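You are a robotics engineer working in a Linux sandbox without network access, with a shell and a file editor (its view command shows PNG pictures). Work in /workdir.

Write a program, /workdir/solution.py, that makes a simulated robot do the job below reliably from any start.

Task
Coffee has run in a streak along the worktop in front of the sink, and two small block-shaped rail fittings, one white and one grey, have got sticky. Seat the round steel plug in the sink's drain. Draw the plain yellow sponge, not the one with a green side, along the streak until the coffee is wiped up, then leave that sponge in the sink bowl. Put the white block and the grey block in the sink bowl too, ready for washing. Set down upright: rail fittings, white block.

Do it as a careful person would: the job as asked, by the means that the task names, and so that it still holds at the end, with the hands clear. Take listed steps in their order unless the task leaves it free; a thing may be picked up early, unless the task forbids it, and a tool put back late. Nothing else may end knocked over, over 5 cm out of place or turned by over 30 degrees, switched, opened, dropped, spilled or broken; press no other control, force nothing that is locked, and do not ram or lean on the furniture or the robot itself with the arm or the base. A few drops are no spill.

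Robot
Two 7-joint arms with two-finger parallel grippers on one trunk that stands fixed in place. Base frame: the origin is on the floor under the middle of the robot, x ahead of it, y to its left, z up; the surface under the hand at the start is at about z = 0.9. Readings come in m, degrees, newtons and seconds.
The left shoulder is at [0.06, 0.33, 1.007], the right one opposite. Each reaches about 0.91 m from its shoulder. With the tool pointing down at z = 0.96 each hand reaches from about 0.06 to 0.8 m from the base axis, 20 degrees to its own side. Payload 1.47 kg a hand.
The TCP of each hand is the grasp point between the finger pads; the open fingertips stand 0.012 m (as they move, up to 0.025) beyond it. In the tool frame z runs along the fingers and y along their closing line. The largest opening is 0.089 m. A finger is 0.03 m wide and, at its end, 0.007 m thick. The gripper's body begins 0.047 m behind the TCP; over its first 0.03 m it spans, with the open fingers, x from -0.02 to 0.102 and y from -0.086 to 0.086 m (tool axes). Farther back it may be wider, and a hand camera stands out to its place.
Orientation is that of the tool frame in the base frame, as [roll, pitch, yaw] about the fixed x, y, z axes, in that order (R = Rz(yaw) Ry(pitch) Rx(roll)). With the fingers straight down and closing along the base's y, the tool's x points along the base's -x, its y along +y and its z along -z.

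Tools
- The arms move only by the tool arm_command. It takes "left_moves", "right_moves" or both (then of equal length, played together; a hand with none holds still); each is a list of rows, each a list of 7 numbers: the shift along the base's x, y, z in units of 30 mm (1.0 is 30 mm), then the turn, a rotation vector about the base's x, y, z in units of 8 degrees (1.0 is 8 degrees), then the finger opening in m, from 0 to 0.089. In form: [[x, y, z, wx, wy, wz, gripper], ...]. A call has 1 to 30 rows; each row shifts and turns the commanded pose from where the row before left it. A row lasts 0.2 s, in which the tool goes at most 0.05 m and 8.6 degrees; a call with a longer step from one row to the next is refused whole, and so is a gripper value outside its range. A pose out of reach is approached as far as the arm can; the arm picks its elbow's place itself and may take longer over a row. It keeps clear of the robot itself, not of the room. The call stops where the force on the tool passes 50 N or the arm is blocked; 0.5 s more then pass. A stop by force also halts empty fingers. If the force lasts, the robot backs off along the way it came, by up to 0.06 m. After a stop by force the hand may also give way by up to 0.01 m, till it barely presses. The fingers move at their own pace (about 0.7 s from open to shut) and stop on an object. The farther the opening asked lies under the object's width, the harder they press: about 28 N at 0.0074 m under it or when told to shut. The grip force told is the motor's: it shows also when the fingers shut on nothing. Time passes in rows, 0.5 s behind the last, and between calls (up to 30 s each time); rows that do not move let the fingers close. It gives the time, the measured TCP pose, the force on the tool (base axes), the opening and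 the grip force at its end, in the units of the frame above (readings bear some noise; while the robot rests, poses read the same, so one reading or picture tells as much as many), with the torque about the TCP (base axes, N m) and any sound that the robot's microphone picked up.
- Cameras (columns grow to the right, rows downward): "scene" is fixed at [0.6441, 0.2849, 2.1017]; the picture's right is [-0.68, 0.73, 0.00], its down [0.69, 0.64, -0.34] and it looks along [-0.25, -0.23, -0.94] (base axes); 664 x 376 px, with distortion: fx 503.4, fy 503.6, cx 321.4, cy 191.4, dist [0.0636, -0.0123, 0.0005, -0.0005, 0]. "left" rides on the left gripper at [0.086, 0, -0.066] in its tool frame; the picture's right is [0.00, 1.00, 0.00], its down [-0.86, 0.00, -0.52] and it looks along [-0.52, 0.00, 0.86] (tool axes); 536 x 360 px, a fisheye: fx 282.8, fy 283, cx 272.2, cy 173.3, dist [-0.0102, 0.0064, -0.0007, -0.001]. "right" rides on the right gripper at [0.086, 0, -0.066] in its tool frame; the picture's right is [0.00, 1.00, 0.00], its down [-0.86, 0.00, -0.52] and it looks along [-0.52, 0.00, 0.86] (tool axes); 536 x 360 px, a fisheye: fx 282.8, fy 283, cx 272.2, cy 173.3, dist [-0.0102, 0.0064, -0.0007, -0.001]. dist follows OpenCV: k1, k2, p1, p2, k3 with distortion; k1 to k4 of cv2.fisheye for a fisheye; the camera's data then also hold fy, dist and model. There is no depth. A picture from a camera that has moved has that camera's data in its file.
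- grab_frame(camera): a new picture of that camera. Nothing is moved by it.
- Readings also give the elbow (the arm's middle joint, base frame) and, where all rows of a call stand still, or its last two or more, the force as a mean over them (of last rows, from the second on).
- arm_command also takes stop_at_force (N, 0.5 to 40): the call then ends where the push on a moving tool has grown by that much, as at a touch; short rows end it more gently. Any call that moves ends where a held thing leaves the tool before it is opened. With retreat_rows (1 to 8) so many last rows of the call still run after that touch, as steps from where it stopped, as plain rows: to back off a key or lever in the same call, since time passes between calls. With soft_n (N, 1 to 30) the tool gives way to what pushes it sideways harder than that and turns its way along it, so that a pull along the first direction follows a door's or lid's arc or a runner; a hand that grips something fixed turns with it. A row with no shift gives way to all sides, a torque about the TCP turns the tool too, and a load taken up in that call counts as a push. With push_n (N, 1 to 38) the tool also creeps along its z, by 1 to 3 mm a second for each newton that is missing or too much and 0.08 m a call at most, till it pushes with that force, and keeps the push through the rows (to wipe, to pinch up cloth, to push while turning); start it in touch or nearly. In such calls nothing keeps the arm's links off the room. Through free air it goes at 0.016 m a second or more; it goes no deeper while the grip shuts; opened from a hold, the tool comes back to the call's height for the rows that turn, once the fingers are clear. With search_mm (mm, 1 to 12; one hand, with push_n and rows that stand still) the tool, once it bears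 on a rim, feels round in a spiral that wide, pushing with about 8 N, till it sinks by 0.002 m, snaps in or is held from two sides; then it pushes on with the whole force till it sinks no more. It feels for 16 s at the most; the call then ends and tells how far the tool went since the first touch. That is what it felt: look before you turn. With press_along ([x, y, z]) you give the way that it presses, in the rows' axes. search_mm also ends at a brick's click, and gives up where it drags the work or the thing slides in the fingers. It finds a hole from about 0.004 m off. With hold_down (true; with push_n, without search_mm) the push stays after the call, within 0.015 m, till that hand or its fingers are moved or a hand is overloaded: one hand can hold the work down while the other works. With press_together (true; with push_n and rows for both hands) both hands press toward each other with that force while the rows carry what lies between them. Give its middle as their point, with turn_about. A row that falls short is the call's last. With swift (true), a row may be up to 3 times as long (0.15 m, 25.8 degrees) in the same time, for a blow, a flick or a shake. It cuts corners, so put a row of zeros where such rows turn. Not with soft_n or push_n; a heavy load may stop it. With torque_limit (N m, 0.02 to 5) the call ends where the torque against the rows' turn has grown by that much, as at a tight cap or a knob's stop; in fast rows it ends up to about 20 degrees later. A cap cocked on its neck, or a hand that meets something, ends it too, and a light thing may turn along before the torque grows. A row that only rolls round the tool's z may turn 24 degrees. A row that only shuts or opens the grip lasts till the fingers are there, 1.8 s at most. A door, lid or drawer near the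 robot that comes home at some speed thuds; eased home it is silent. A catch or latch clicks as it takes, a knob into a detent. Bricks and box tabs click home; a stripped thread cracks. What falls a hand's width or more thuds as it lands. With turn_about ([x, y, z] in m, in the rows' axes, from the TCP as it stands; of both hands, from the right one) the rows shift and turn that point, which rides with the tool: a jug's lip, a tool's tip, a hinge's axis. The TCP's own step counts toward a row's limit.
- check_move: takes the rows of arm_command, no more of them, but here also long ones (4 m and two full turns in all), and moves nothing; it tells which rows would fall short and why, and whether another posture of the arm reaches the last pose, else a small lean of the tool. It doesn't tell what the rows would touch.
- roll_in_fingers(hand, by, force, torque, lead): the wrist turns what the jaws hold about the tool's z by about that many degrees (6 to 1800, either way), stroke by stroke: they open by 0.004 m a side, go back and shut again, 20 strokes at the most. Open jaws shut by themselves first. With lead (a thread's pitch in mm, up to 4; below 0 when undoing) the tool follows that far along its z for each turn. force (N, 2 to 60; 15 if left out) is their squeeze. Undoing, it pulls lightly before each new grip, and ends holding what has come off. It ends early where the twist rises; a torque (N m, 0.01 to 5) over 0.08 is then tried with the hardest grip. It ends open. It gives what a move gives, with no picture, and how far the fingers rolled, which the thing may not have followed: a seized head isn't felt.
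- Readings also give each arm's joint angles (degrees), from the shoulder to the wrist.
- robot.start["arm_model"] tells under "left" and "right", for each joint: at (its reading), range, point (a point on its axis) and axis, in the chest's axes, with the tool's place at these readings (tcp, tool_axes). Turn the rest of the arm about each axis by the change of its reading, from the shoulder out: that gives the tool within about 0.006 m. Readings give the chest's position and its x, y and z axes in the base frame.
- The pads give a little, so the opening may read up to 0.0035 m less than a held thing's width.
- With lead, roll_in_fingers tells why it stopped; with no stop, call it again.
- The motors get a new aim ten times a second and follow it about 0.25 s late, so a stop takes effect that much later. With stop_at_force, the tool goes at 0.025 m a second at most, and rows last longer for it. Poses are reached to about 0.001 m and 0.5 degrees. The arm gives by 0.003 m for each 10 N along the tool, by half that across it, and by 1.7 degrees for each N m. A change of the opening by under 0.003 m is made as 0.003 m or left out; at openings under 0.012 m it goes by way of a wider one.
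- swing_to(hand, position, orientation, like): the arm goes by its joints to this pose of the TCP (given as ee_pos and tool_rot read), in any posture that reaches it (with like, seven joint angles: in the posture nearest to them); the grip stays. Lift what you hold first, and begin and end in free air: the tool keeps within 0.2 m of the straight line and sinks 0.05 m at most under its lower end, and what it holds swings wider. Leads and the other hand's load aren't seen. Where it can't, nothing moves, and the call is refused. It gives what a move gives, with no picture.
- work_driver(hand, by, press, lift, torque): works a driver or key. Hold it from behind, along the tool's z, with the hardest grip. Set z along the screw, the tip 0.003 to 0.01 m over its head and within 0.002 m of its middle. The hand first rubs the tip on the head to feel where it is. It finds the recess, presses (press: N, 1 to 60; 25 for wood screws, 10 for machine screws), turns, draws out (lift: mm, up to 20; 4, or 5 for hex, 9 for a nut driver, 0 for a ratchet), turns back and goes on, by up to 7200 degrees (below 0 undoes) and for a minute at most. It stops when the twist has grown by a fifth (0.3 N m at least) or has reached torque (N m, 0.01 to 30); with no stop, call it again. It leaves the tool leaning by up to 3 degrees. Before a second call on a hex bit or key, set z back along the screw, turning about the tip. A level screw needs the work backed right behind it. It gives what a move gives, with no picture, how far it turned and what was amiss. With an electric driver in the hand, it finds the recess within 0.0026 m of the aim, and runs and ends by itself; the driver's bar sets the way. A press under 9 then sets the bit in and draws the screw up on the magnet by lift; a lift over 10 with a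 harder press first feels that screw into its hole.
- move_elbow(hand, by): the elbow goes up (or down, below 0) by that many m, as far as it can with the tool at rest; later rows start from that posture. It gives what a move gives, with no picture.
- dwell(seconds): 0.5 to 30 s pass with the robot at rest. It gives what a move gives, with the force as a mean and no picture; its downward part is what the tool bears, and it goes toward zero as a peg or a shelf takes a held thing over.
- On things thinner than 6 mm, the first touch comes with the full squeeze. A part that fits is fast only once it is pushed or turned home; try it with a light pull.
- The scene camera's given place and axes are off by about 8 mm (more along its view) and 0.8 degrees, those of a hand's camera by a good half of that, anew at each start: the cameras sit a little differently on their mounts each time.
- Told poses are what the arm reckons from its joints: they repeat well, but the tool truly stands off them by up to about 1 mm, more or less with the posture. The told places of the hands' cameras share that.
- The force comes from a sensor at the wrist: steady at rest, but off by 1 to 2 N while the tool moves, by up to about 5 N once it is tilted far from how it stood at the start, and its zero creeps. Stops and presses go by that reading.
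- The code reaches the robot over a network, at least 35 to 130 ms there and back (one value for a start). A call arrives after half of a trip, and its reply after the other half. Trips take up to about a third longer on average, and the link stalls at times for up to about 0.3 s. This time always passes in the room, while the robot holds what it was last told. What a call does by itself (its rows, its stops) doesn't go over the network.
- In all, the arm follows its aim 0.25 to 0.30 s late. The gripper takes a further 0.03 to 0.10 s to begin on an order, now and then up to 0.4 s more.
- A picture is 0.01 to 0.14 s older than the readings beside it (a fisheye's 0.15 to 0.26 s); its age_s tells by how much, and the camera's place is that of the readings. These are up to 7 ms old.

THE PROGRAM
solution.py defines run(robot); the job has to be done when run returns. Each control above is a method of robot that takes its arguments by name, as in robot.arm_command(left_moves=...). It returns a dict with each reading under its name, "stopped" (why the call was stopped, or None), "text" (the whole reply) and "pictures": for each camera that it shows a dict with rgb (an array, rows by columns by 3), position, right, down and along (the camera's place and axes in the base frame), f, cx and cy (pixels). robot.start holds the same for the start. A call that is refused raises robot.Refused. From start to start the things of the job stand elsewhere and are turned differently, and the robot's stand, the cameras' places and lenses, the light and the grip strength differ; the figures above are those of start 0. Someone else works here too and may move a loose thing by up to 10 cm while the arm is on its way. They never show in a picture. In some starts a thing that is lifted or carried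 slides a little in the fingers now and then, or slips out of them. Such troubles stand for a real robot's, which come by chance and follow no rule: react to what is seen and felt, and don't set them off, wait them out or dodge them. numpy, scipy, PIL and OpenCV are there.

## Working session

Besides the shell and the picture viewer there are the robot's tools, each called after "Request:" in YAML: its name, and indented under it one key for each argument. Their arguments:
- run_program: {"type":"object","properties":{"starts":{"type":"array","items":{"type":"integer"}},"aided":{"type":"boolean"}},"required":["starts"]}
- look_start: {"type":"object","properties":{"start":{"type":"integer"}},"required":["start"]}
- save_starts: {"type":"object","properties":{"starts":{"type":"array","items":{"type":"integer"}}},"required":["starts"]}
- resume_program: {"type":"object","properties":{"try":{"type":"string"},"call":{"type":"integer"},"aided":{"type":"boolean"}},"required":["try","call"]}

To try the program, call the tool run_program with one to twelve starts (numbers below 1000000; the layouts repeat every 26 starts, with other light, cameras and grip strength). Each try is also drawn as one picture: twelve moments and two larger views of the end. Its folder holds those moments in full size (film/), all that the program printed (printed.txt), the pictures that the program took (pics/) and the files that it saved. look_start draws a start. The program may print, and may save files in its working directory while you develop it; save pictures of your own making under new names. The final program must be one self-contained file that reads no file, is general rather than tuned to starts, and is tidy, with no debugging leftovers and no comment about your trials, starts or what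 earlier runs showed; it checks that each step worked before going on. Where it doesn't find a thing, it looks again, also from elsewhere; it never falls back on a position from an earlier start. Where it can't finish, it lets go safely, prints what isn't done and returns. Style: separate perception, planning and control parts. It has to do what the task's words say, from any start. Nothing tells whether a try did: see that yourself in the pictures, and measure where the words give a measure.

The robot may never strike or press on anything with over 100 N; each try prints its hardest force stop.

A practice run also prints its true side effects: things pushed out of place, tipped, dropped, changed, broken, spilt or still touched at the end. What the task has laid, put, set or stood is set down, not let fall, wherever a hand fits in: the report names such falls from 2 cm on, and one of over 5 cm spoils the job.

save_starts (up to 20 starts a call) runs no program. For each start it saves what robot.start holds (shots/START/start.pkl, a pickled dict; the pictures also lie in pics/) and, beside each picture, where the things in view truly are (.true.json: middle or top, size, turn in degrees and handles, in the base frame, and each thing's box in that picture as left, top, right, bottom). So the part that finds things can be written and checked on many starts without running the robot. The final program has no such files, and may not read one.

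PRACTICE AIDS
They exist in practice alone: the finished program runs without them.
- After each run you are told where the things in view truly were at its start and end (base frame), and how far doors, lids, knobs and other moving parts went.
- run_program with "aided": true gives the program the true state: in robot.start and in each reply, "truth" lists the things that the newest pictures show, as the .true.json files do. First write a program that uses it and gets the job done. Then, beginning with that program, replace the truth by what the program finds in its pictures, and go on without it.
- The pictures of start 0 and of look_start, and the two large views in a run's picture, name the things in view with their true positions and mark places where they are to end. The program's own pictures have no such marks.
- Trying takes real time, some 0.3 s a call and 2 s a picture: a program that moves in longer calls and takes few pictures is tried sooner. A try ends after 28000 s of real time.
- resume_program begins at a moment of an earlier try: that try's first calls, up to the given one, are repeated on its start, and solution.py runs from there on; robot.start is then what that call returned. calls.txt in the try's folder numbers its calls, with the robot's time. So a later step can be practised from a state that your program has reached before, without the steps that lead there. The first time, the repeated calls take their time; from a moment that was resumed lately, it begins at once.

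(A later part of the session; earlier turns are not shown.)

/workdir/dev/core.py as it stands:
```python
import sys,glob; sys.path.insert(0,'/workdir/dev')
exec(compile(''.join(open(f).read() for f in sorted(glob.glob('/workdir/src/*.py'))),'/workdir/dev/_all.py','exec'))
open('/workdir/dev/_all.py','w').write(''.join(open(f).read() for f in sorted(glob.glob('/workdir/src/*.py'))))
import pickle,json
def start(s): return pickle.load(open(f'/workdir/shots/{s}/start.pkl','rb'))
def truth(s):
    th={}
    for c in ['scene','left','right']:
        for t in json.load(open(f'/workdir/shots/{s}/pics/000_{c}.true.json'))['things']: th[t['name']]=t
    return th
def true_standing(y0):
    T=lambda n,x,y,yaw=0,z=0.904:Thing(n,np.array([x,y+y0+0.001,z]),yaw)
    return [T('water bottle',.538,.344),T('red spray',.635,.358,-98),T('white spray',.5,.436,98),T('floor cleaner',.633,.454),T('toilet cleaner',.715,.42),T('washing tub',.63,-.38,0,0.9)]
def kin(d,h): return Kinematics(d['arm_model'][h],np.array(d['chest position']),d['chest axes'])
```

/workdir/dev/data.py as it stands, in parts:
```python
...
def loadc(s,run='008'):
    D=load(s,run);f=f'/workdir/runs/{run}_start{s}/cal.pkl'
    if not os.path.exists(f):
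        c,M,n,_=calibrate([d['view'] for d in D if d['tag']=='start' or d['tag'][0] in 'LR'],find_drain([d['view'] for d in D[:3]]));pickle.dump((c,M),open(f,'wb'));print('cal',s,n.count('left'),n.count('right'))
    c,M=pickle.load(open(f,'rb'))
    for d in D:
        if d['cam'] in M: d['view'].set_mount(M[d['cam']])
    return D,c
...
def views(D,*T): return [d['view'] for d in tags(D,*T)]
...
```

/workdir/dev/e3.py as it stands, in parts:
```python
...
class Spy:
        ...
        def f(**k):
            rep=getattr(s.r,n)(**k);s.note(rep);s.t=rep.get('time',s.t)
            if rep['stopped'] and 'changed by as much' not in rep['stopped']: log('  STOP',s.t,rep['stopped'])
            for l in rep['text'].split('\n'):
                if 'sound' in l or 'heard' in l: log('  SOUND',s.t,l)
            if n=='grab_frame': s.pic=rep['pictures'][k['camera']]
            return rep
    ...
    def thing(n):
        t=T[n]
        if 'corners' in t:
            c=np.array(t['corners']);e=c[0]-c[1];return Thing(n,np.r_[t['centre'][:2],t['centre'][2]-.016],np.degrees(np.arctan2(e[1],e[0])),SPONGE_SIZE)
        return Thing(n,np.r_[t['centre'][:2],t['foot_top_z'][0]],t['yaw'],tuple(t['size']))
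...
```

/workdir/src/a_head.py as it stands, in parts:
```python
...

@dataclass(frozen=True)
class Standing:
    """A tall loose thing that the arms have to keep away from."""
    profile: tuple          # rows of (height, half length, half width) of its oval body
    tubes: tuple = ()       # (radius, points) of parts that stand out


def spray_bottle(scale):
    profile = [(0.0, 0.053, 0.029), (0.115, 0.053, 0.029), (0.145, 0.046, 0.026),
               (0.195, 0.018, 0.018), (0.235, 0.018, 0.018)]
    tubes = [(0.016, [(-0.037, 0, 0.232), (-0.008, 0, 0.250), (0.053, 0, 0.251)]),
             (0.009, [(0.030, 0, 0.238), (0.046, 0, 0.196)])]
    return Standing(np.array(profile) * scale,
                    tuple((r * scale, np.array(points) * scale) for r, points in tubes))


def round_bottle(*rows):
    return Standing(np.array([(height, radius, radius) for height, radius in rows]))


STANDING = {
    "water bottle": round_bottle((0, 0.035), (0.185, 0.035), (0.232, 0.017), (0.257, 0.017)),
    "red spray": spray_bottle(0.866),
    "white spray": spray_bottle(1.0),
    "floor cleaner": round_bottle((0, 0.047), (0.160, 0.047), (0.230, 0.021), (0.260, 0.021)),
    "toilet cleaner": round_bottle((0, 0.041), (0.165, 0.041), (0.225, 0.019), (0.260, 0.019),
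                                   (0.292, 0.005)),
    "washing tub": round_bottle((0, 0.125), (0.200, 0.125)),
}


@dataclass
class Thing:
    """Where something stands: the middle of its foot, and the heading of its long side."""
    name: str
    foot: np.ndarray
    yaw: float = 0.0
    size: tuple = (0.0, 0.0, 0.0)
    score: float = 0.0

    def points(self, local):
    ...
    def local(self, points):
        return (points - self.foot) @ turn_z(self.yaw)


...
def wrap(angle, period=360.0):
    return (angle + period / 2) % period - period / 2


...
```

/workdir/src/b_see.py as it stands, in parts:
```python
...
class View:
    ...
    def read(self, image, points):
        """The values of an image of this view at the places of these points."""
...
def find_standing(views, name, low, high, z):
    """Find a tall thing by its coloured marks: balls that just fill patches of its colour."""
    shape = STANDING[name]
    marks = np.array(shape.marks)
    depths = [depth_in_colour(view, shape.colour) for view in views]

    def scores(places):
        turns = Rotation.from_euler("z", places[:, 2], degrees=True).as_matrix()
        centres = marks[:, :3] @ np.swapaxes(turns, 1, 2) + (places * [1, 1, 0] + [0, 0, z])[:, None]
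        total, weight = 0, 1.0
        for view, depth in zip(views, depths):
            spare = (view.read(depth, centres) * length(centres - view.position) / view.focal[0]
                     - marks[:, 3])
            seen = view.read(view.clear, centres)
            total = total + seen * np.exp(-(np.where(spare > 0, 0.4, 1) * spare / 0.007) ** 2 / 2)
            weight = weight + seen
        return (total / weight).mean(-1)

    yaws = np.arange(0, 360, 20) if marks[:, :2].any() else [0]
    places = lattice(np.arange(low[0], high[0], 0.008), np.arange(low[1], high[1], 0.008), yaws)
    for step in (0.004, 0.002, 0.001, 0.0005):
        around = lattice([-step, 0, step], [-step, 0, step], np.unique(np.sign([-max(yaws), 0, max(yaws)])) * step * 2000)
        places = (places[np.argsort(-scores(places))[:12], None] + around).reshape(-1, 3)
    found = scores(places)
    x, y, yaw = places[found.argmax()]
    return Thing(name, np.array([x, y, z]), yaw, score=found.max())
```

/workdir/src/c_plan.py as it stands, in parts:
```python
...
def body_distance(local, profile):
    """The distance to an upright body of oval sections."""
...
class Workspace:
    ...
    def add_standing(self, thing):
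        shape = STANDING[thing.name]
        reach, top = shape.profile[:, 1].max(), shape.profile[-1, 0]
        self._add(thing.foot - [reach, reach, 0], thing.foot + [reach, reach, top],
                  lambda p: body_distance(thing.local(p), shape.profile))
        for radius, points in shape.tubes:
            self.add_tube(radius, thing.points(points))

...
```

View /workdir/dev/m1.png

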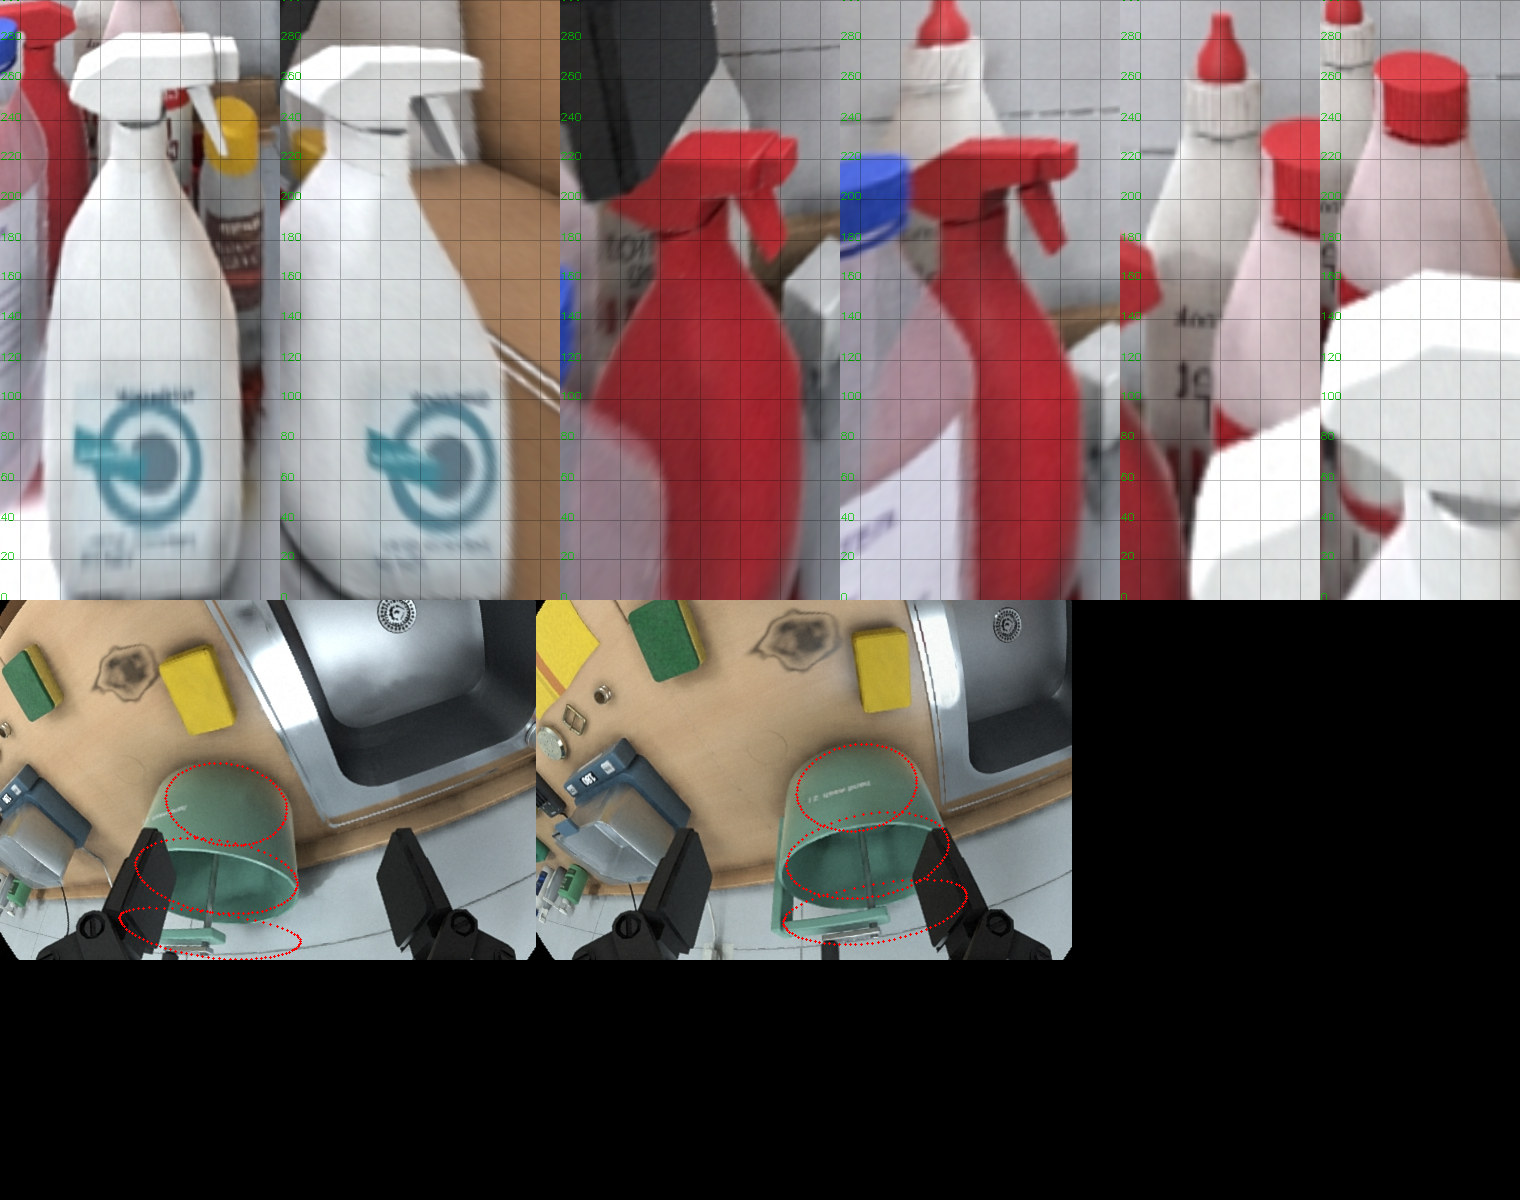

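```bash
cd /workdir; python3 - <<'E'
s=open('src/a_head.py').read()
i=s.index('@dataclass(frozen=True)\nclass Standing');j=s.index('@dataclass\nclass Thing')
s=s[:i]+'''@dataclass(frozen=True)
class Standing:
    """A tall loose thing that the arms have to keep away from."""
    colour: str
    marks: list             # rows of (x, y, z, radius) of balls that fill its coloured parts
    profile: list           # rows of (height, half length, half width) of its oval body
    tubes: list = ()        # (radius, points) of parts that stand out


def round_body(*rows):
    return [(height, radius, radius) for height, radius in rows]


EIGHTHS = [(np.cos(angle), np.sin(angle)) for angle in np.arange(8) * np.pi / 4]
STANDING = {
    "water bottle": Standing(
        "blue", [(0, 0, 0.249, 0.016)],
        round_body((0, 0.035), (0.185, 0.035), (0.232, 0.017), (0.257, 0.017))),
    "red spray": Standing(
        "red", [(0.028, 0, 0.030, 0.018), (0.028, 0, 0.095, 0.019), (0.012, 0, 0.140, 0.020),
                (0, 0, 0.180, 0.016), (-0.015, 0, 0.210, 0.014), (0.015, 0, 0.218, 0.012),
                (0.040, 0, 0.219, 0.008), (0.033, 0, 0.188, 0.005)],
        [(0, 0.046, 0.025), (0.100, 0.046, 0.025), (0.126, 0.040, 0.023), (0.169, 0.016, 0.016),
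         (0.204, 0.016, 0.016)],
        [(0.014, [(-0.032, 0, 0.201), (-0.007, 0, 0.216), (0.046, 0, 0.217)]),
         (0.008, [(0.026, 0, 0.206), (0.039, 0, 0.172)])]),
    "white spray": Standing(
        "teal", [(0.006 + 0.023 * c, 0.026, 0.067 + 0.030 * s, 0.001) for c, s in EIGHTHS]
        + [(-0.025, 0.025, 0.074, 0.004), (-0.005, 0.027, 0.067, 0.004)],
        [(0, 0.055, 0.030), (0.115, 0.055, 0.030), (0.145, 0.048, 0.028), (0.195, 0.020, 0.020),
         (0.235, 0.020, 0.020)],
        [(0.020, [(-0.040, 0, 0.245), (0.053, 0, 0.249)]), (0.012, [(0.030, 0, 0.238), (0.046, 0, 0.196)])]),
    "floor cleaner": Standing(
        "red", [(0, 0, 0.252, 0.018)],
        round_body((0, 0.043), (0.160, 0.043), (0.236, 0.022), (0.266, 0.022))),
    "toilet cleaner": Standing(
        "red", [(0, 0, 0.268, 0.010), (0, 0, 0.284, 0.005)],
        round_body((0, 0.040), (0.165, 0.040), (0.230, 0.020), (0.260, 0.020), (0.292, 0.005))),
    "washing tub": Standing(
        "green", [(0.090 * c, 0.090 * s, 0.125, 0.020) for c, s in EIGHTHS],
        round_body((0, 0.108), (0.145, 0.115), (0.215, 0.115))),
}


'''+s[j:]
open('src/a_head.py','w').write(s)
s=open('src/c_plan.py').read()
s=s.replace('''        shape = STANDING[thing.name]
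        reach, top = shape.profile[:, 1].max(), shape.profile[-1, 0]
''','''        shape = STANDING[thing.name]
        profile = np.array(shape.profile)
        reach, top = profile[:, 1].max(), profile[-1, 0]
''').replace("body_distance(thing.local(p), shape.profile)","body_distance(thing.local(p), profile)")
open('src/c_plan.py','w').write(s)
s=open('src/b_see.py').read()
s=s.replace("yaws = np.arange(0, 360, 20) if marks[:, :2].any() else [0]","yaws = np.arange(0, 360, 20) if shape.tubes else [0]")
open('src/b_see.py','w').write(s)
s=open('dev/core.py').read()
s=s.replace(".633,.454",".632,.453").replace(".715,.42)",".715,.423)").replace(".63,-.38",".64,-.375")
open('dev/core.py','w').write(s)
E
cd dev; cat > t3.py <<'E'
from data import *
import time
for s,run in[(77,'009'),(73,'009'),(69,'009'),(29,'008'),(43,'008'),(33,'008')]:
    D,dr=loadc(s,run);tr=np.array(D[0]['truth']['sink drain']['top']);o=[];t0=time.time()
    for T in true_standing(tr[1]):
        if T.name=='washing tub': f=find_standing(views(D,'R2','R3','R4')+[D[1]['view']],T.name,dr[:2]+[-.2,-.7],dr[:2]+[.3,-.25],.9)
        else: f=find_standing(views(D,*['L%d'%i for i in range(7 if run=='009' else 5)]),T.name,dr[:2]+[-.22,.18],dr[:2]+[.29,.66],.904)
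        o.append('%s %.0f %.0f %.0f s%.2f'%(T.name[:3],*(f.foot-T.foot)[:2]*1000,wrap(f.yaw-T.yaw),f.score))
    print(s,np.round((dr-tr)[:2]*1000,1),' | '.join(o),'%.1f'%(time.time()-t0))
E
OMP_NUM_THREADS=1 python3 t3.py
```

```text
77 [-0.2  0.3] wat -0 -0 0 s0.74 | red 0 3 2 s0.63 | whi -1 -3 -10 s0.54 | flo -10 4 0 s0.60 | toi 2 2 0 s0.70 | was 17 -40 0 s0.50 2.4
cal 73 5 4
73 [ 0.3 -0.1] wat -1 1 0 s0.65 | red 0 -0 3 s0.63 | whi 1 -7 -13 s0.55 | flo -12 -3 0 s0.64 | toi 2 -1 0 s0.75 | was 22 -14 0 s0.49 2.2
cal 69 5 6
69 [-0.2 -0.4] wat -2 -1 0 s0.73 | red 0 1 2 s0.63 | whi 0 -7 -9 s0.56 | flo -13 -2 0 s0.47 | toi 1 1 0 s0.63 | was 21 -6 0 s0.51 2.2
29 [-0.6 -0.2] wat -0 0 0 s0.66 | red 2 2 4 s0.51 | whi -2 -2 -5 s0.74 | flo -9 4 0 s0.61 | toi -207 -145 0 s0.60 | was 4 -4 0 s0.46 1.6
43 [-0.2 -0.1] wat 0 -0 0 s0.65 | red 0 2 7 s0.50 | whi 1 -6 -8 s0.60 | flo -7 6 0 s0.59 | toi -207 -146 0 s0.60 | was 34 -22 0 s0.37 1.6
33 [0.1 0.3] wat -2 -2 0 s0.65 | red -0 1 5 s0.47 | whi -1 -2 -7 s0.70 | flo -0 12 0 s0.48 | toi -212 -149 0 s0.58 | was -33 -6 0 s0.39 1.5
```

```bash
cd /workdir && ls . src dev runs && wc -l src/*.py dev/*.py && cat src/a_head.py
```

```text
.:
dev
pics
runs
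shots
solution.py
src
start0

dev:
_all.py
cal.py
core.py
data.py
e1.py
e2.py
e3.py
kin.py
lib.py
m004.npy
m1.png
m2.png
m3.png
mont.py
summ.py
summ2.py
t.py
t2.py
t3.py
t4.py
viz.py

runs:
003_start25
004_start25
005_start25
006_start0
007_start0
008_start28
008_start29
008_start31
008_start32
008_start33
008_start37
008_start38
008_start41
008_start43
008_start46
008_start47
008_start51
009_start69
009_start73
009_start77

src:
a_head.py
b_see.py
c_plan.py
d_route.py
e_control.py
   152 src/a_head.py
   294 src/b_see.py
   221 src/c_plan.py
   204 src/d_route.py
    82 src/e_control.py
   953 dev/_all.py
    36 dev/cal.py
    14 dev/core.py
    45 dev/data.py
    73 dev/e1.py
   124 dev/e2.py
    93 dev/e3.py
    36 dev/kin.py
    60 dev/lib.py
    13 dev/mont.py
    10 dev/summ.py
    13 dev/summ2.py
    31 dev/t.py
    11 dev/t2.py
     9 dev/t3.py
     9 dev/t4.py
    16 dev/viz.py
  2499 total
"""Plug the sink, wipe up the coffee, and put the sponge and both rail fittings in the bowl.

The file has five parts: shapes of the things, perception, planning, control and the job.
Lengths are in metres and angles in degrees, in the robot's base frame. A tool pose is
[x, y, z, yaw, tilt, side]: yaw is not wrapped, so it also tells how the wrist is wound up.
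"""
import copy
from dataclasses import dataclass, replace

import cv2
import numpy as np
from scipy.ndimage import map_coordinates, minimum_filter1d
from scipy.optimize import least_squares, minimize
from scipy.spatial.transform import Rotation


class Trouble(Exception):
    """A step did not work out."""


# ======================================================================================
# Shapes of the things
# ======================================================================================

HANDS = ("left", "right")
CAMERA_ON_TOOL = np.array([0.086, 0.0, -0.066])

WORKTOP_Z = 0.900
BOARD_Z = WORKTOP_Z + 0.004             # the steel drainboard lies on the worktop
FLOOR_Z = BOARD_Z - 0.150               # the floor of the bowl

# The sink unit, measured from its drain.
DRAIN_RADIUS = 0.035
DRAIN_RINGS = ((0.0, 0.004), (0.0115, 0.002), (0.0210, 0.003), (0.0275, 0.002), (0.0350, 0.0015))
DRAIN_MATCH = 0.3
BOWL_HALF = np.array([0.170, 0.150])
BOWL_CORNER = 0.050
SINK_LOW, SINK_HIGH = np.array([-0.232, -0.237]), np.array([0.275, 0.645])
WORKTOP_FRONT, UPSTAND, WALL = -0.290, 0.291, 0.305
UPSTAND_HEIGHT = 0.042
TAP = (                                 # tubes: (radius, points as x, y, height over the board)
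    (0.026, [(0.221, 0.189, 0.000), (0.221, 0.189, 0.045)]),
    (0.018, [(0.221, 0.189, 0.045), (0.221, 0.189, 0.115)]),
    (0.025, [(0.218, 0.188, 0.036), (0.180, 0.145, 0.097)]),
    (0.008, [(0.178, 0.149, 0.099), (0.114, 0.184, 0.094)]),
    (0.014, [(0.221, 0.189, 0.085), (0.221, 0.189, 0.300), (0.212, 0.181, 0.335),
             (0.190, 0.160, 0.362), (0.160, 0.132, 0.370), (0.128, 0.102, 0.356),
             (0.104, 0.080, 0.323), (0.089, 0.066, 0.273)]),
)

PLUG_RADIUS, PLUG_THICKNESS = 0.0335, 0.004
KNOB_RADIUS, PLUG_HEIGHT = 0.008, 0.017
PLUG, SPONGE, WHITE, GREY = "plug", "yellow sponge", "white block", "grey block"
SIZES = {PLUG: (2 * PLUG_RADIUS, 2 * PLUG_RADIUS, PLUG_HEIGHT), SPONGE: (0.090, 0.056, 0.032),
         WHITE: (0.056, 0.040, 0.044), GREY: (0.048, 0.040, 0.046)}
OVERHANG = {WHITE: 0.0025}              # its top plate stands out over its body

COLOURS = {                             # hue, how far it may be off, least saturation
    "red": (355, 18, 0.50), "blue": (230, 20, 0.50), "teal": (186, 16, 0.28),
    "green": (135, 42, 0.13), "yellow": (49, 11, 0.60),
}


@dataclass(frozen=True)
class Standing:
    """A tall loose thing that the arms have to keep away from."""
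    colour: str
    marks: list             # rows of (x, y, z, radius) of balls that fill its coloured parts
    profile: list           # rows of (height, half length, half width) of its oval body
    tubes: list = ()        # (radius, points) of parts that stand out


def round_body(*rows):
    return [(height, radius, radius) for height, radius in rows]


EIGHTHS = [(np.cos(angle), np.sin(angle)) for angle in np.arange(8) * np.pi / 4]
STANDING = {
    "water bottle": Standing(
        "blue", [(0, 0, 0.249, 0.016)],
        round_body((0, 0.035), (0.185, 0.035), (0.232, 0.017), (0.257, 0.017))),
    "red spray": Standing(
        "red", [(0.028, 0, 0.030, 0.018), (0.028, 0, 0.095, 0.019), (0.012, 0, 0.140, 0.020),
                (0, 0, 0.180, 0.016), (-0.015, 0, 0.210, 0.014), (0.015, 0, 0.218, 0.012),
                (0.040, 0, 0.219, 0.008), (0.033, 0, 0.188, 0.005)],
        [(0, 0.046, 0.025), (0.100, 0.046, 0.025), (0.126, 0.040, 0.023), (0.169, 0.016, 0.016),
         (0.204, 0.016, 0.016)],
        [(0.014, [(-0.032, 0, 0.201), (-0.007, 0, 0.216), (0.046, 0, 0.217)]),
         (0.008, [(0.026, 0, 0.206), (0.039, 0, 0.172)])]),
    "white spray": Standing(
        "teal", [(0.006 + 0.023 * c, 0.026, 0.067 + 0.030 * s, 0.001) for c, s in EIGHTHS]
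        + [(-0.025, 0.025, 0.074, 0.004), (-0.005, 0.027, 0.067, 0.004)],
        [(0, 0.055, 0.030), (0.115, 0.055, 0.030), (0.145, 0.048, 0.028), (0.195, 0.020, 0.020),
         (0.235, 0.020, 0.020)],
        [(0.020, [(-0.040, 0, 0.245), (0.053, 0, 0.249)]), (0.012, [(0.030, 0, 0.238), (0.046, 0, 0.196)])]),
    "floor cleaner": Standing(
        "red", [(0, 0, 0.252, 0.018)],
        round_body((0, 0.043), (0.160, 0.043), (0.236, 0.022), (0.266, 0.022))),
    "toilet cleaner": Standing(
        "red", [(0, 0, 0.268, 0.010), (0, 0, 0.284, 0.005)],
        round_body((0, 0.040), (0.165, 0.040), (0.230, 0.020), (0.260, 0.020), (0.292, 0.005))),
    "washing tub": Standing(
        "green", [(0.090 * c, 0.090 * s, 0.125, 0.020) for c, s in EIGHTHS],
        round_body((0, 0.108), (0.145, 0.115), (0.215, 0.115))),
}


@dataclass
class Thing:
    """Where something stands: the middle of its foot, and the heading of its long side."""
    name: str
    foot: np.ndarray
    yaw: float = 0.0
    size: tuple = (0.0, 0.0, 0.0)
    score: float = 0.0

    def points(self, local):
        return np.asarray(local, float) @ turn_z(self.yaw).T + self.foot

    def local(self, points):
        return (points - self.foot) @ turn_z(self.yaw)


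def turn_z(degrees):
    return Rotation.from_euler("z", degrees, degrees=True).as_matrix()


def tool_axes(pose):
    """The tool's axes (as columns) for one pose or an array of poses."""
    pose = np.asarray(pose, float)
    angles = pose[..., 3:].reshape(-1, 3) * [1, -1, 1]
    axes = Rotation.from_euler("ZYX", angles, degrees=True).as_matrix() * [-1, 1, -1]
    return axes.reshape(pose.shape[:-1] + (3, 3))


def wrap(angle, period=360.0):
    return (angle + period / 2) % period - period / 2


def length(vectors):
    return np.linalg.norm(vectors, axis=-1)


def lattice(*axes):
    """Every combination of the given values, one to a row."""
    return np.stack(np.meshgrid(*axes, indexing="ij"), -1).reshape(-1, len(axes)).astype(float)


def circle(count):
    angles = np.linspace(0, 2 * np.pi, count, endpoint=False)
    return np.stack([np.cos(angles), np.sin(angles), np.zeros(count)], 1)
```

```bash
cd /workdir && cat src/b_see.py
```

```text
# ======================================================================================
# Perception
# ======================================================================================

class View:
    """A picture together with the camera that took it."""

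    def __init__(self, picture, camera, tool=None, balls=None):
        self.camera = camera
        self.rgb = np.ascontiguousarray(picture["rgb"])
        self.grey = cv2.cvtColor(self.rgb, cv2.COLOR_RGB2GRAY).astype(np.float32)
        self.focal = np.array([picture["f"], picture.get("fy", picture["f"])])
        self.centre = np.array([picture["cx"], picture["cy"]])
        self.dist = np.array(picture["dist"], float)
        self.fisheye = picture["model"] == "fisheye"
        axes = np.array([picture["right"], picture["down"], picture["along"]]).T
        place = picture["position"] if tool is None else tool[:3] + tool_axes(tool) @ CAMERA_ON_TOOL
        self.told = np.array(place, float), Rotation.from_matrix(axes).as_matrix()
        self.tool, self.balls = tool, balls
        self._edges = {}
        self.set_mount(np.zeros(6))

    def set_mount(self, error):
        """Allow for the camera's mounting error: a shift and a turn (radians) in its own axes."""
        position, axes = self.told
        self.position = position + axes @ error[:3]
        self.axes = axes @ Rotation.from_rotvec(error[3:]).as_matrix()
        self._clear = None

    @property
    def clear(self):
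        """An image that is 1 where neither the hand nor its load is in the way."""
        if self._clear is None:
            self._clear = np.pad(np.ones_like(self.grey[4:, 4:]), 2)
            if self.tool is not None:
                centres = self.balls[:, :3] @ tool_axes(self.tool).T + self.tool[:3]
                depths = length(centres - self.position)
                for pixel, radius, depth in zip(self.project(centres), self.balls[:, 3], depths):
                    if depth > 0.055 and radius < 0.02:
                        cv2.circle(self._clear, pixel.round().astype(int).tolist(),
                                   int(self.focal[0] * (radius + 0.002) / depth), 0, -1)
        return self._clear

    def edges(self, channel):
        if channel not in self._edges:
            self._edges[channel] = edge_field(blur(channel(self), 0.7), 0.015)
        return self._edges[channel]

    def project(self, points):
        local = (np.asarray(points, float) - self.position) @ self.axes
        k = self.dist
        if self.fisheye:
            off_axis = np.hypot(local[..., 0], local[..., 1]) + 1e-12
            angle = np.minimum(np.arctan2(off_axis, local[..., 2]), 1.6)
            bent = angle * np.polyval([k[3], k[2], k[1], k[0], 1], angle ** 2)
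            flat = local[..., :2] * (bent / off_axis)[..., None]
        else:
            flat = local[..., :2] / np.maximum(local[..., 2:], 1e-3)
            spread_squared = np.minimum((flat ** 2).sum(-1, keepdims=True), 2.0)
            flat = flat * np.polyval([k[4], k[1], k[0], 1], spread_squared)
        return flat * self.focal + self.centre

    def read(self, image, points):
        """The values of an image of this view at the places of these points."""
        pixels = self.project(points).astype(np.float32)
        rows = pixels.reshape(-1, 1, 2) if pixels.ndim < 3 else pixels.reshape(-1, pixels.shape[-2], 2)
        values = [cv2.remap(image, rows[i:i + 30000], None, cv2.INTER_LINEAR)
                  for i in range(0, len(rows), 30000)]
        return np.concatenate(values).reshape(pixels.shape[:-1] + image.shape[2:])



def plane(low, high, z, cell):
    """A level grid of points, as an array of rows (along x) and columns (along y)."""
    xs, ys = (np.arange(a, b, cell) for a, b in zip(low[:2], high[:2]))
    return lattice(xs, ys, [z]).reshape(len(xs), len(ys), 3)


def blur(image, sigma):
    return cv2.GaussianBlur(image, (0, 0), sigma)


def spot_drain(view, centre, reach, cell):
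    """Match the strainer's dark rings on the bowl's floor. Gives its middle and the match."""
    half = int(1.2 * DRAIN_RADIUS / cell)
    radius = np.hypot(*np.ogrid[-half:half + 1, -half:half + 1]) * cell
    rings = -sum(np.exp(-((radius - ring) / width) ** 2) for ring, width in DRAIN_RINGS)
    rings = rings.astype(np.float32)
    span = np.add(reach, half * cell)
    floor = plane(centre[:2] - span, centre[:2] + span, FLOOR_Z, cell)
    shade = np.log(view.read(view.grey, floor) + 20)
    shade, rings = (blur(image, 0.001 / cell) - blur(image, 0.004 / cell) for image in (shade, rings))
    match = cv2.matchTemplate(shade, rings, cv2.TM_CCOEFF_NORMED)
    row, column = np.unravel_index(match.argmax(), match.shape)
    peak = match[max(row - 1, 0):row + 2, max(column - 1, 0):column + 2]
    if peak.shape != (3, 3):
        return centre, 0.0
    shift = [(a - c) / (2 * (a - 2 * b + c) - 1e-9) for a, b, c in (peak[:, 1], peak[1])]
    return floor[row + half, column + half] + cell * np.array([*shift, 0]), match[row, column]


def find_drain(views):
    """Roughly where the drain is, if two pictures agree on it."""
    ahead = np.array([0.50, 0.0, FLOOR_Z])
    spots = [spot_drain(view, ahead, (0.22, 0.40), 0.001) for view in views]
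    spots = np.array([spot for spot, match in spots if match > DRAIN_MATCH])
    groups = [spots[length(spots - spot) < 0.05] for spot in spots]
    best = max(groups, key=len, default=[])
    return np.median(best, axis=0) if len(best) > 1 else None


def calibrate(views, drain):
    """Fit the drain's place and the hand cameras' mounting errors to pictures of the drain."""
    sightings = []
    for view in views:
        view.set_mount(np.zeros(6))
        spot, match = spot_drain(view, drain, (0.03, 0.03), 0.0005)
        if view.camera in HANDS and match > DRAIN_MATCH:
            sightings.append((view, view.project(spot)))
    expected = np.array([0.005] * 3 + [0.008] * 3)

    def unpack(values):
        return drain + [*values[:2] * 0.01, 0], dict(zip(HANDS, values[2:].reshape(2, 6) * expected))

    def misfit(values):
        middle, mounts = unpack(values)
        for view, _ in sightings:
            view.set_mount(mounts[view.camera])
        return np.concatenate([(view.project(middle) - pixel) / 0.3 for view, pixel in sightings]
                              + [values[2:]])
    fit = least_squares(misfit, np.zeros(14), loss="soft_l1", f_scale=2.0)
    return (*unpack(fit.x), [view.camera for view, _ in sightings], fit.fun)


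def edge_field(image, noise):
    """The edges of an image as doubled directions (cosine, sine) that fade where they are faint."""
    down, across = np.gradient(image)
    field = np.stack([down ** 2 - across ** 2, 2 * down * across], -1)
    return field / (down ** 2 + across ** 2 + noise ** 2)[..., None]


def level_edges(views, channel, grid, cell):
    """The edges that the views agree on when they are laid on one level grid."""
    total, weight = 0, 0.5
    for view in views:
        seen = cv2.erode(view.read(view.clear, grid), np.ones((5, 5)))[..., None]
        total = total + seen * edge_field(blur(view.read(channel(view), grid), 0.8), 10 * cell)
        weight = weight + seen
    return total / weight


def shade(view):
    return np.log(view.grey + 20)


def yellowness(view):
    red, green, blue = np.moveaxis(np.log(view.rgb.astype(np.float32) + 20), -1, 0)
    return 0.5 * (green - blue) - 0.3 * np.abs(red - green)


def channel_of(thing):
    return yellowness if thing.name == SPONGE else shade


def outline_match(edges, outline, normals, cell):
    """How well a level outline lies along the edges, with its middle at each cell."""
    half = int(np.abs(outline).max() / cell) + 1
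    kernels = np.zeros((2 * half + 1, 2 * half + 1, 2), np.float32)
    doubled = np.stack([normals[:, 0] ** 2 - normals[:, 1] ** 2, 2 * normals[:, 0] * normals[:, 1]], 1)
    np.add.at(kernels, tuple(np.round(outline[:, :2] / cell).astype(int).T + half), doubled / len(outline))
    return sum(cv2.filter2D(edges[..., i], -1, kernels[..., i], borderType=cv2.BORDER_CONSTANT)
               for i in range(2))


def peaks(scores, apart, count):
    """The cells of the highest scores that lie some cells apart."""
    scores, found = scores.copy(), []
    for _ in range(count):
        row, column = np.unravel_index(scores.argmax(), scores.shape)
        found.append((row, column))
        scores[max(row - apart, 0):row + apart, max(column - apart, 0):column + apart] = -np.inf
    return found


def edge_model(thing, eye=None):
    """Points on a thing's edges, with the edges' directions, in its own frame.

    These are the edges seen from the eye, or those of its top if there is no eye."""
    if thing.name == PLUG:
        rings = [(PLUG_RADIUS, PLUG_THICKNESS, 48), (KNOB_RADIUS, PLUG_HEIGHT - 0.001, 16)]
        rings = [(circle(count) * radius + [0, 0, z], circle(count) @ turn_z(90).T)
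                 for radius, z, count in rings[:1 if eye is None else 2]]
        return tuple(np.concatenate(parts) for parts in zip(*rings))
    points, directions = [], []
    for axis, first, second in lattice(range(3), [-1, 1], [-1, 1]):
        direction = np.eye(3)[int(axis)]
        faces = np.roll(direction, 1) * first, np.roll(direction, 2) * second
        on_top = (faces[0] + faces[1])[2] > 0
        inset = 0.0007 + (0 if on_top else OVERHANG.get(thing.name, 0)) * np.array([1, 1, 0])
        half = np.array(thing.size) / 2 - inset
        middle = (faces[0] + faces[1]) * half + [0, 0, thing.size[2] / 2]
        if on_top if eye is None else max(face @ (thing.local(eye) - middle) for face in faces) > 0:
            count = 14 if on_top else 7
            points.append(middle + np.linspace(-0.8, 0.8, count)[:, None] * direction * half)
            directions.append(np.tile(direction, (count, 1)))
    return np.concatenate(points), np.concatenate(directions)


def edge_support(view, field, points, directions):
    """How well a picture's edges run along those of these points that are in sight."""
    along = view.project(points + directions * 0.001) - view.project(points)
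    across, down = (along / (length(along)[:, None] + 1e-9)).T
    found = view.read(field, points)
    agreement = found[:, 0] * (across ** 2 - down ** 2) - found[:, 1] * 2 * across * down
    seen = view.read(view.clear, points)
    return agreement @ seen / max(seen.sum(), 0.6 * len(seen))


def fit_edges(views, guess):
    """Shift and turn a thing till its edges lie on those of the pictures."""
    def placed(values):
        turn = 0 if guess.name == PLUG else 2 * values[2]
        return replace(guess, foot=guess.foot + [*values[:2] * 0.001, 0], yaw=guess.yaw + turn)

    def supports(values, fields):
        thing, turn = placed(values), turn_z(placed(values).yaw)
        return np.array([edge_support(view, field, thing.points(points), directions @ turn.T)
                         for view, field, (points, directions) in zip(views, fields, models)])

    models = [edge_model(guess, view.position) for view in views]
    sharp = [view.edges(channel_of(guess)) for view in views]
    values = np.zeros(3)
    for fields, step in (([blur(field, 1.5) for field in sharp], 2.0), (sharp, 0.7)):
        simplex = values + step * np.vstack([np.zeros(3), np.eye(3)])
        values = minimize(lambda v: -supports(v, fields).sum(), values, method="Nelder-Mead",
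                          options={"initial_simplex": simplex, "xatol": 0.1, "fatol": 0.01}).x
    return replace(placed(values), score=np.sort(supports(values, sharp))[-3:].mean())


def candidates(views, model, low, high, count, cell=0.0015):
    """The likeliest places of a thing between two corners of the surface that it stands on."""
    outline, directions = edge_model(model)
    grid = plane(low, high, model.foot[2] + outline[0, 2], cell)
    edges = blur(level_edges(views, channel_of(model), grid, cell), 0.7)
    yaws = [0] if model.name == PLUG else range(0, 180, 6)
    scores = np.array([outline_match(edges, outline @ turn_z(yaw).T, directions @ turn_z(yaw + 90).T, cell)
                       for yaw in yaws])
    best, turns = scores.max(0), np.array(yaws, float)[scores.argmax(0)]
    return [replace(model, foot=np.array([*grid[at][:2], model.foot[2]]), yaw=turns[at], score=best[at])
            for at in peaks(best, int(0.02 / cell), count)]


def coloured(rgb, colour):
    """Which of these pixels have one of the named colours."""
    hue, spread_of_hue, least_saturation = COLOURS[colour]
    hsv = cv2.cvtColor(rgb.reshape(-1, 1, 3), cv2.COLOR_RGB2HSV).reshape(rgb.shape) * [2.0, 1 / 255, 1]
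    return ((np.abs(wrap(hsv[..., 0] - hue)) < spread_of_hue) & (hsv[..., 1] > least_saturation)
            & (hsv[..., 2] > 35))


def depth_in_colour(view, colour):
    """How many pixels deep each pixel lies in a patch of this colour; negative outside."""
    mask = coloured(cv2.blur(view.rgb, (3, 3)), colour).astype(np.uint8)
    inside, outside = (cv2.distanceTransform(m, cv2.DIST_L2, 5) for m in (mask, 1 - mask))
    return np.minimum(inside, 200) - np.minimum(outside, 200)


def find_standing(views, name, low, high, z):
    """Find a tall thing by its coloured marks: balls that just fill patches of its colour."""
    shape = STANDING[name]
    marks = np.array(shape.marks)
    depths = [depth_in_colour(view, shape.colour) for view in views]

    def scores(places):
        turns = Rotation.from_euler("z", places[:, 2], degrees=True).as_matrix()
        centres = marks[:, :3] @ np.swapaxes(turns, 1, 2) + (places * [1, 1, 0] + [0, 0, z])[:, None]
        total, weight = 0, 1.0
        for view, depth in zip(views, depths):
            spare = (view.read(depth, centres) * length(centres - view.position) / view.focal[0]
                     - marks[:, 3])
            seen = view.read(view.clear, centres)
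            total = total + seen * np.exp(-(np.where(spare > 0, 0.4, 1) * spare / 0.007) ** 2 / 2)
            weight = weight + seen
        return (total / weight).mean(-1)

    yaws = np.arange(0, 360, 20) if shape.tubes else [0]
    places = lattice(np.arange(low[0], high[0], 0.008), np.arange(low[1], high[1], 0.008), yaws)
    for step in (0.004, 0.002, 0.001, 0.0005):
        around = lattice([-step, 0, step], [-step, 0, step], np.unique(np.sign([-max(yaws), 0, max(yaws)])) * step * 2000)
        places = (places[np.argsort(-scores(places))[:12], None] + around).reshape(-1, 3)
    found = scores(places)
    x, y, yaw = places[found.argmax()]
    return Thing(name, np.array([x, y, z]), yaw, score=found.max())
```

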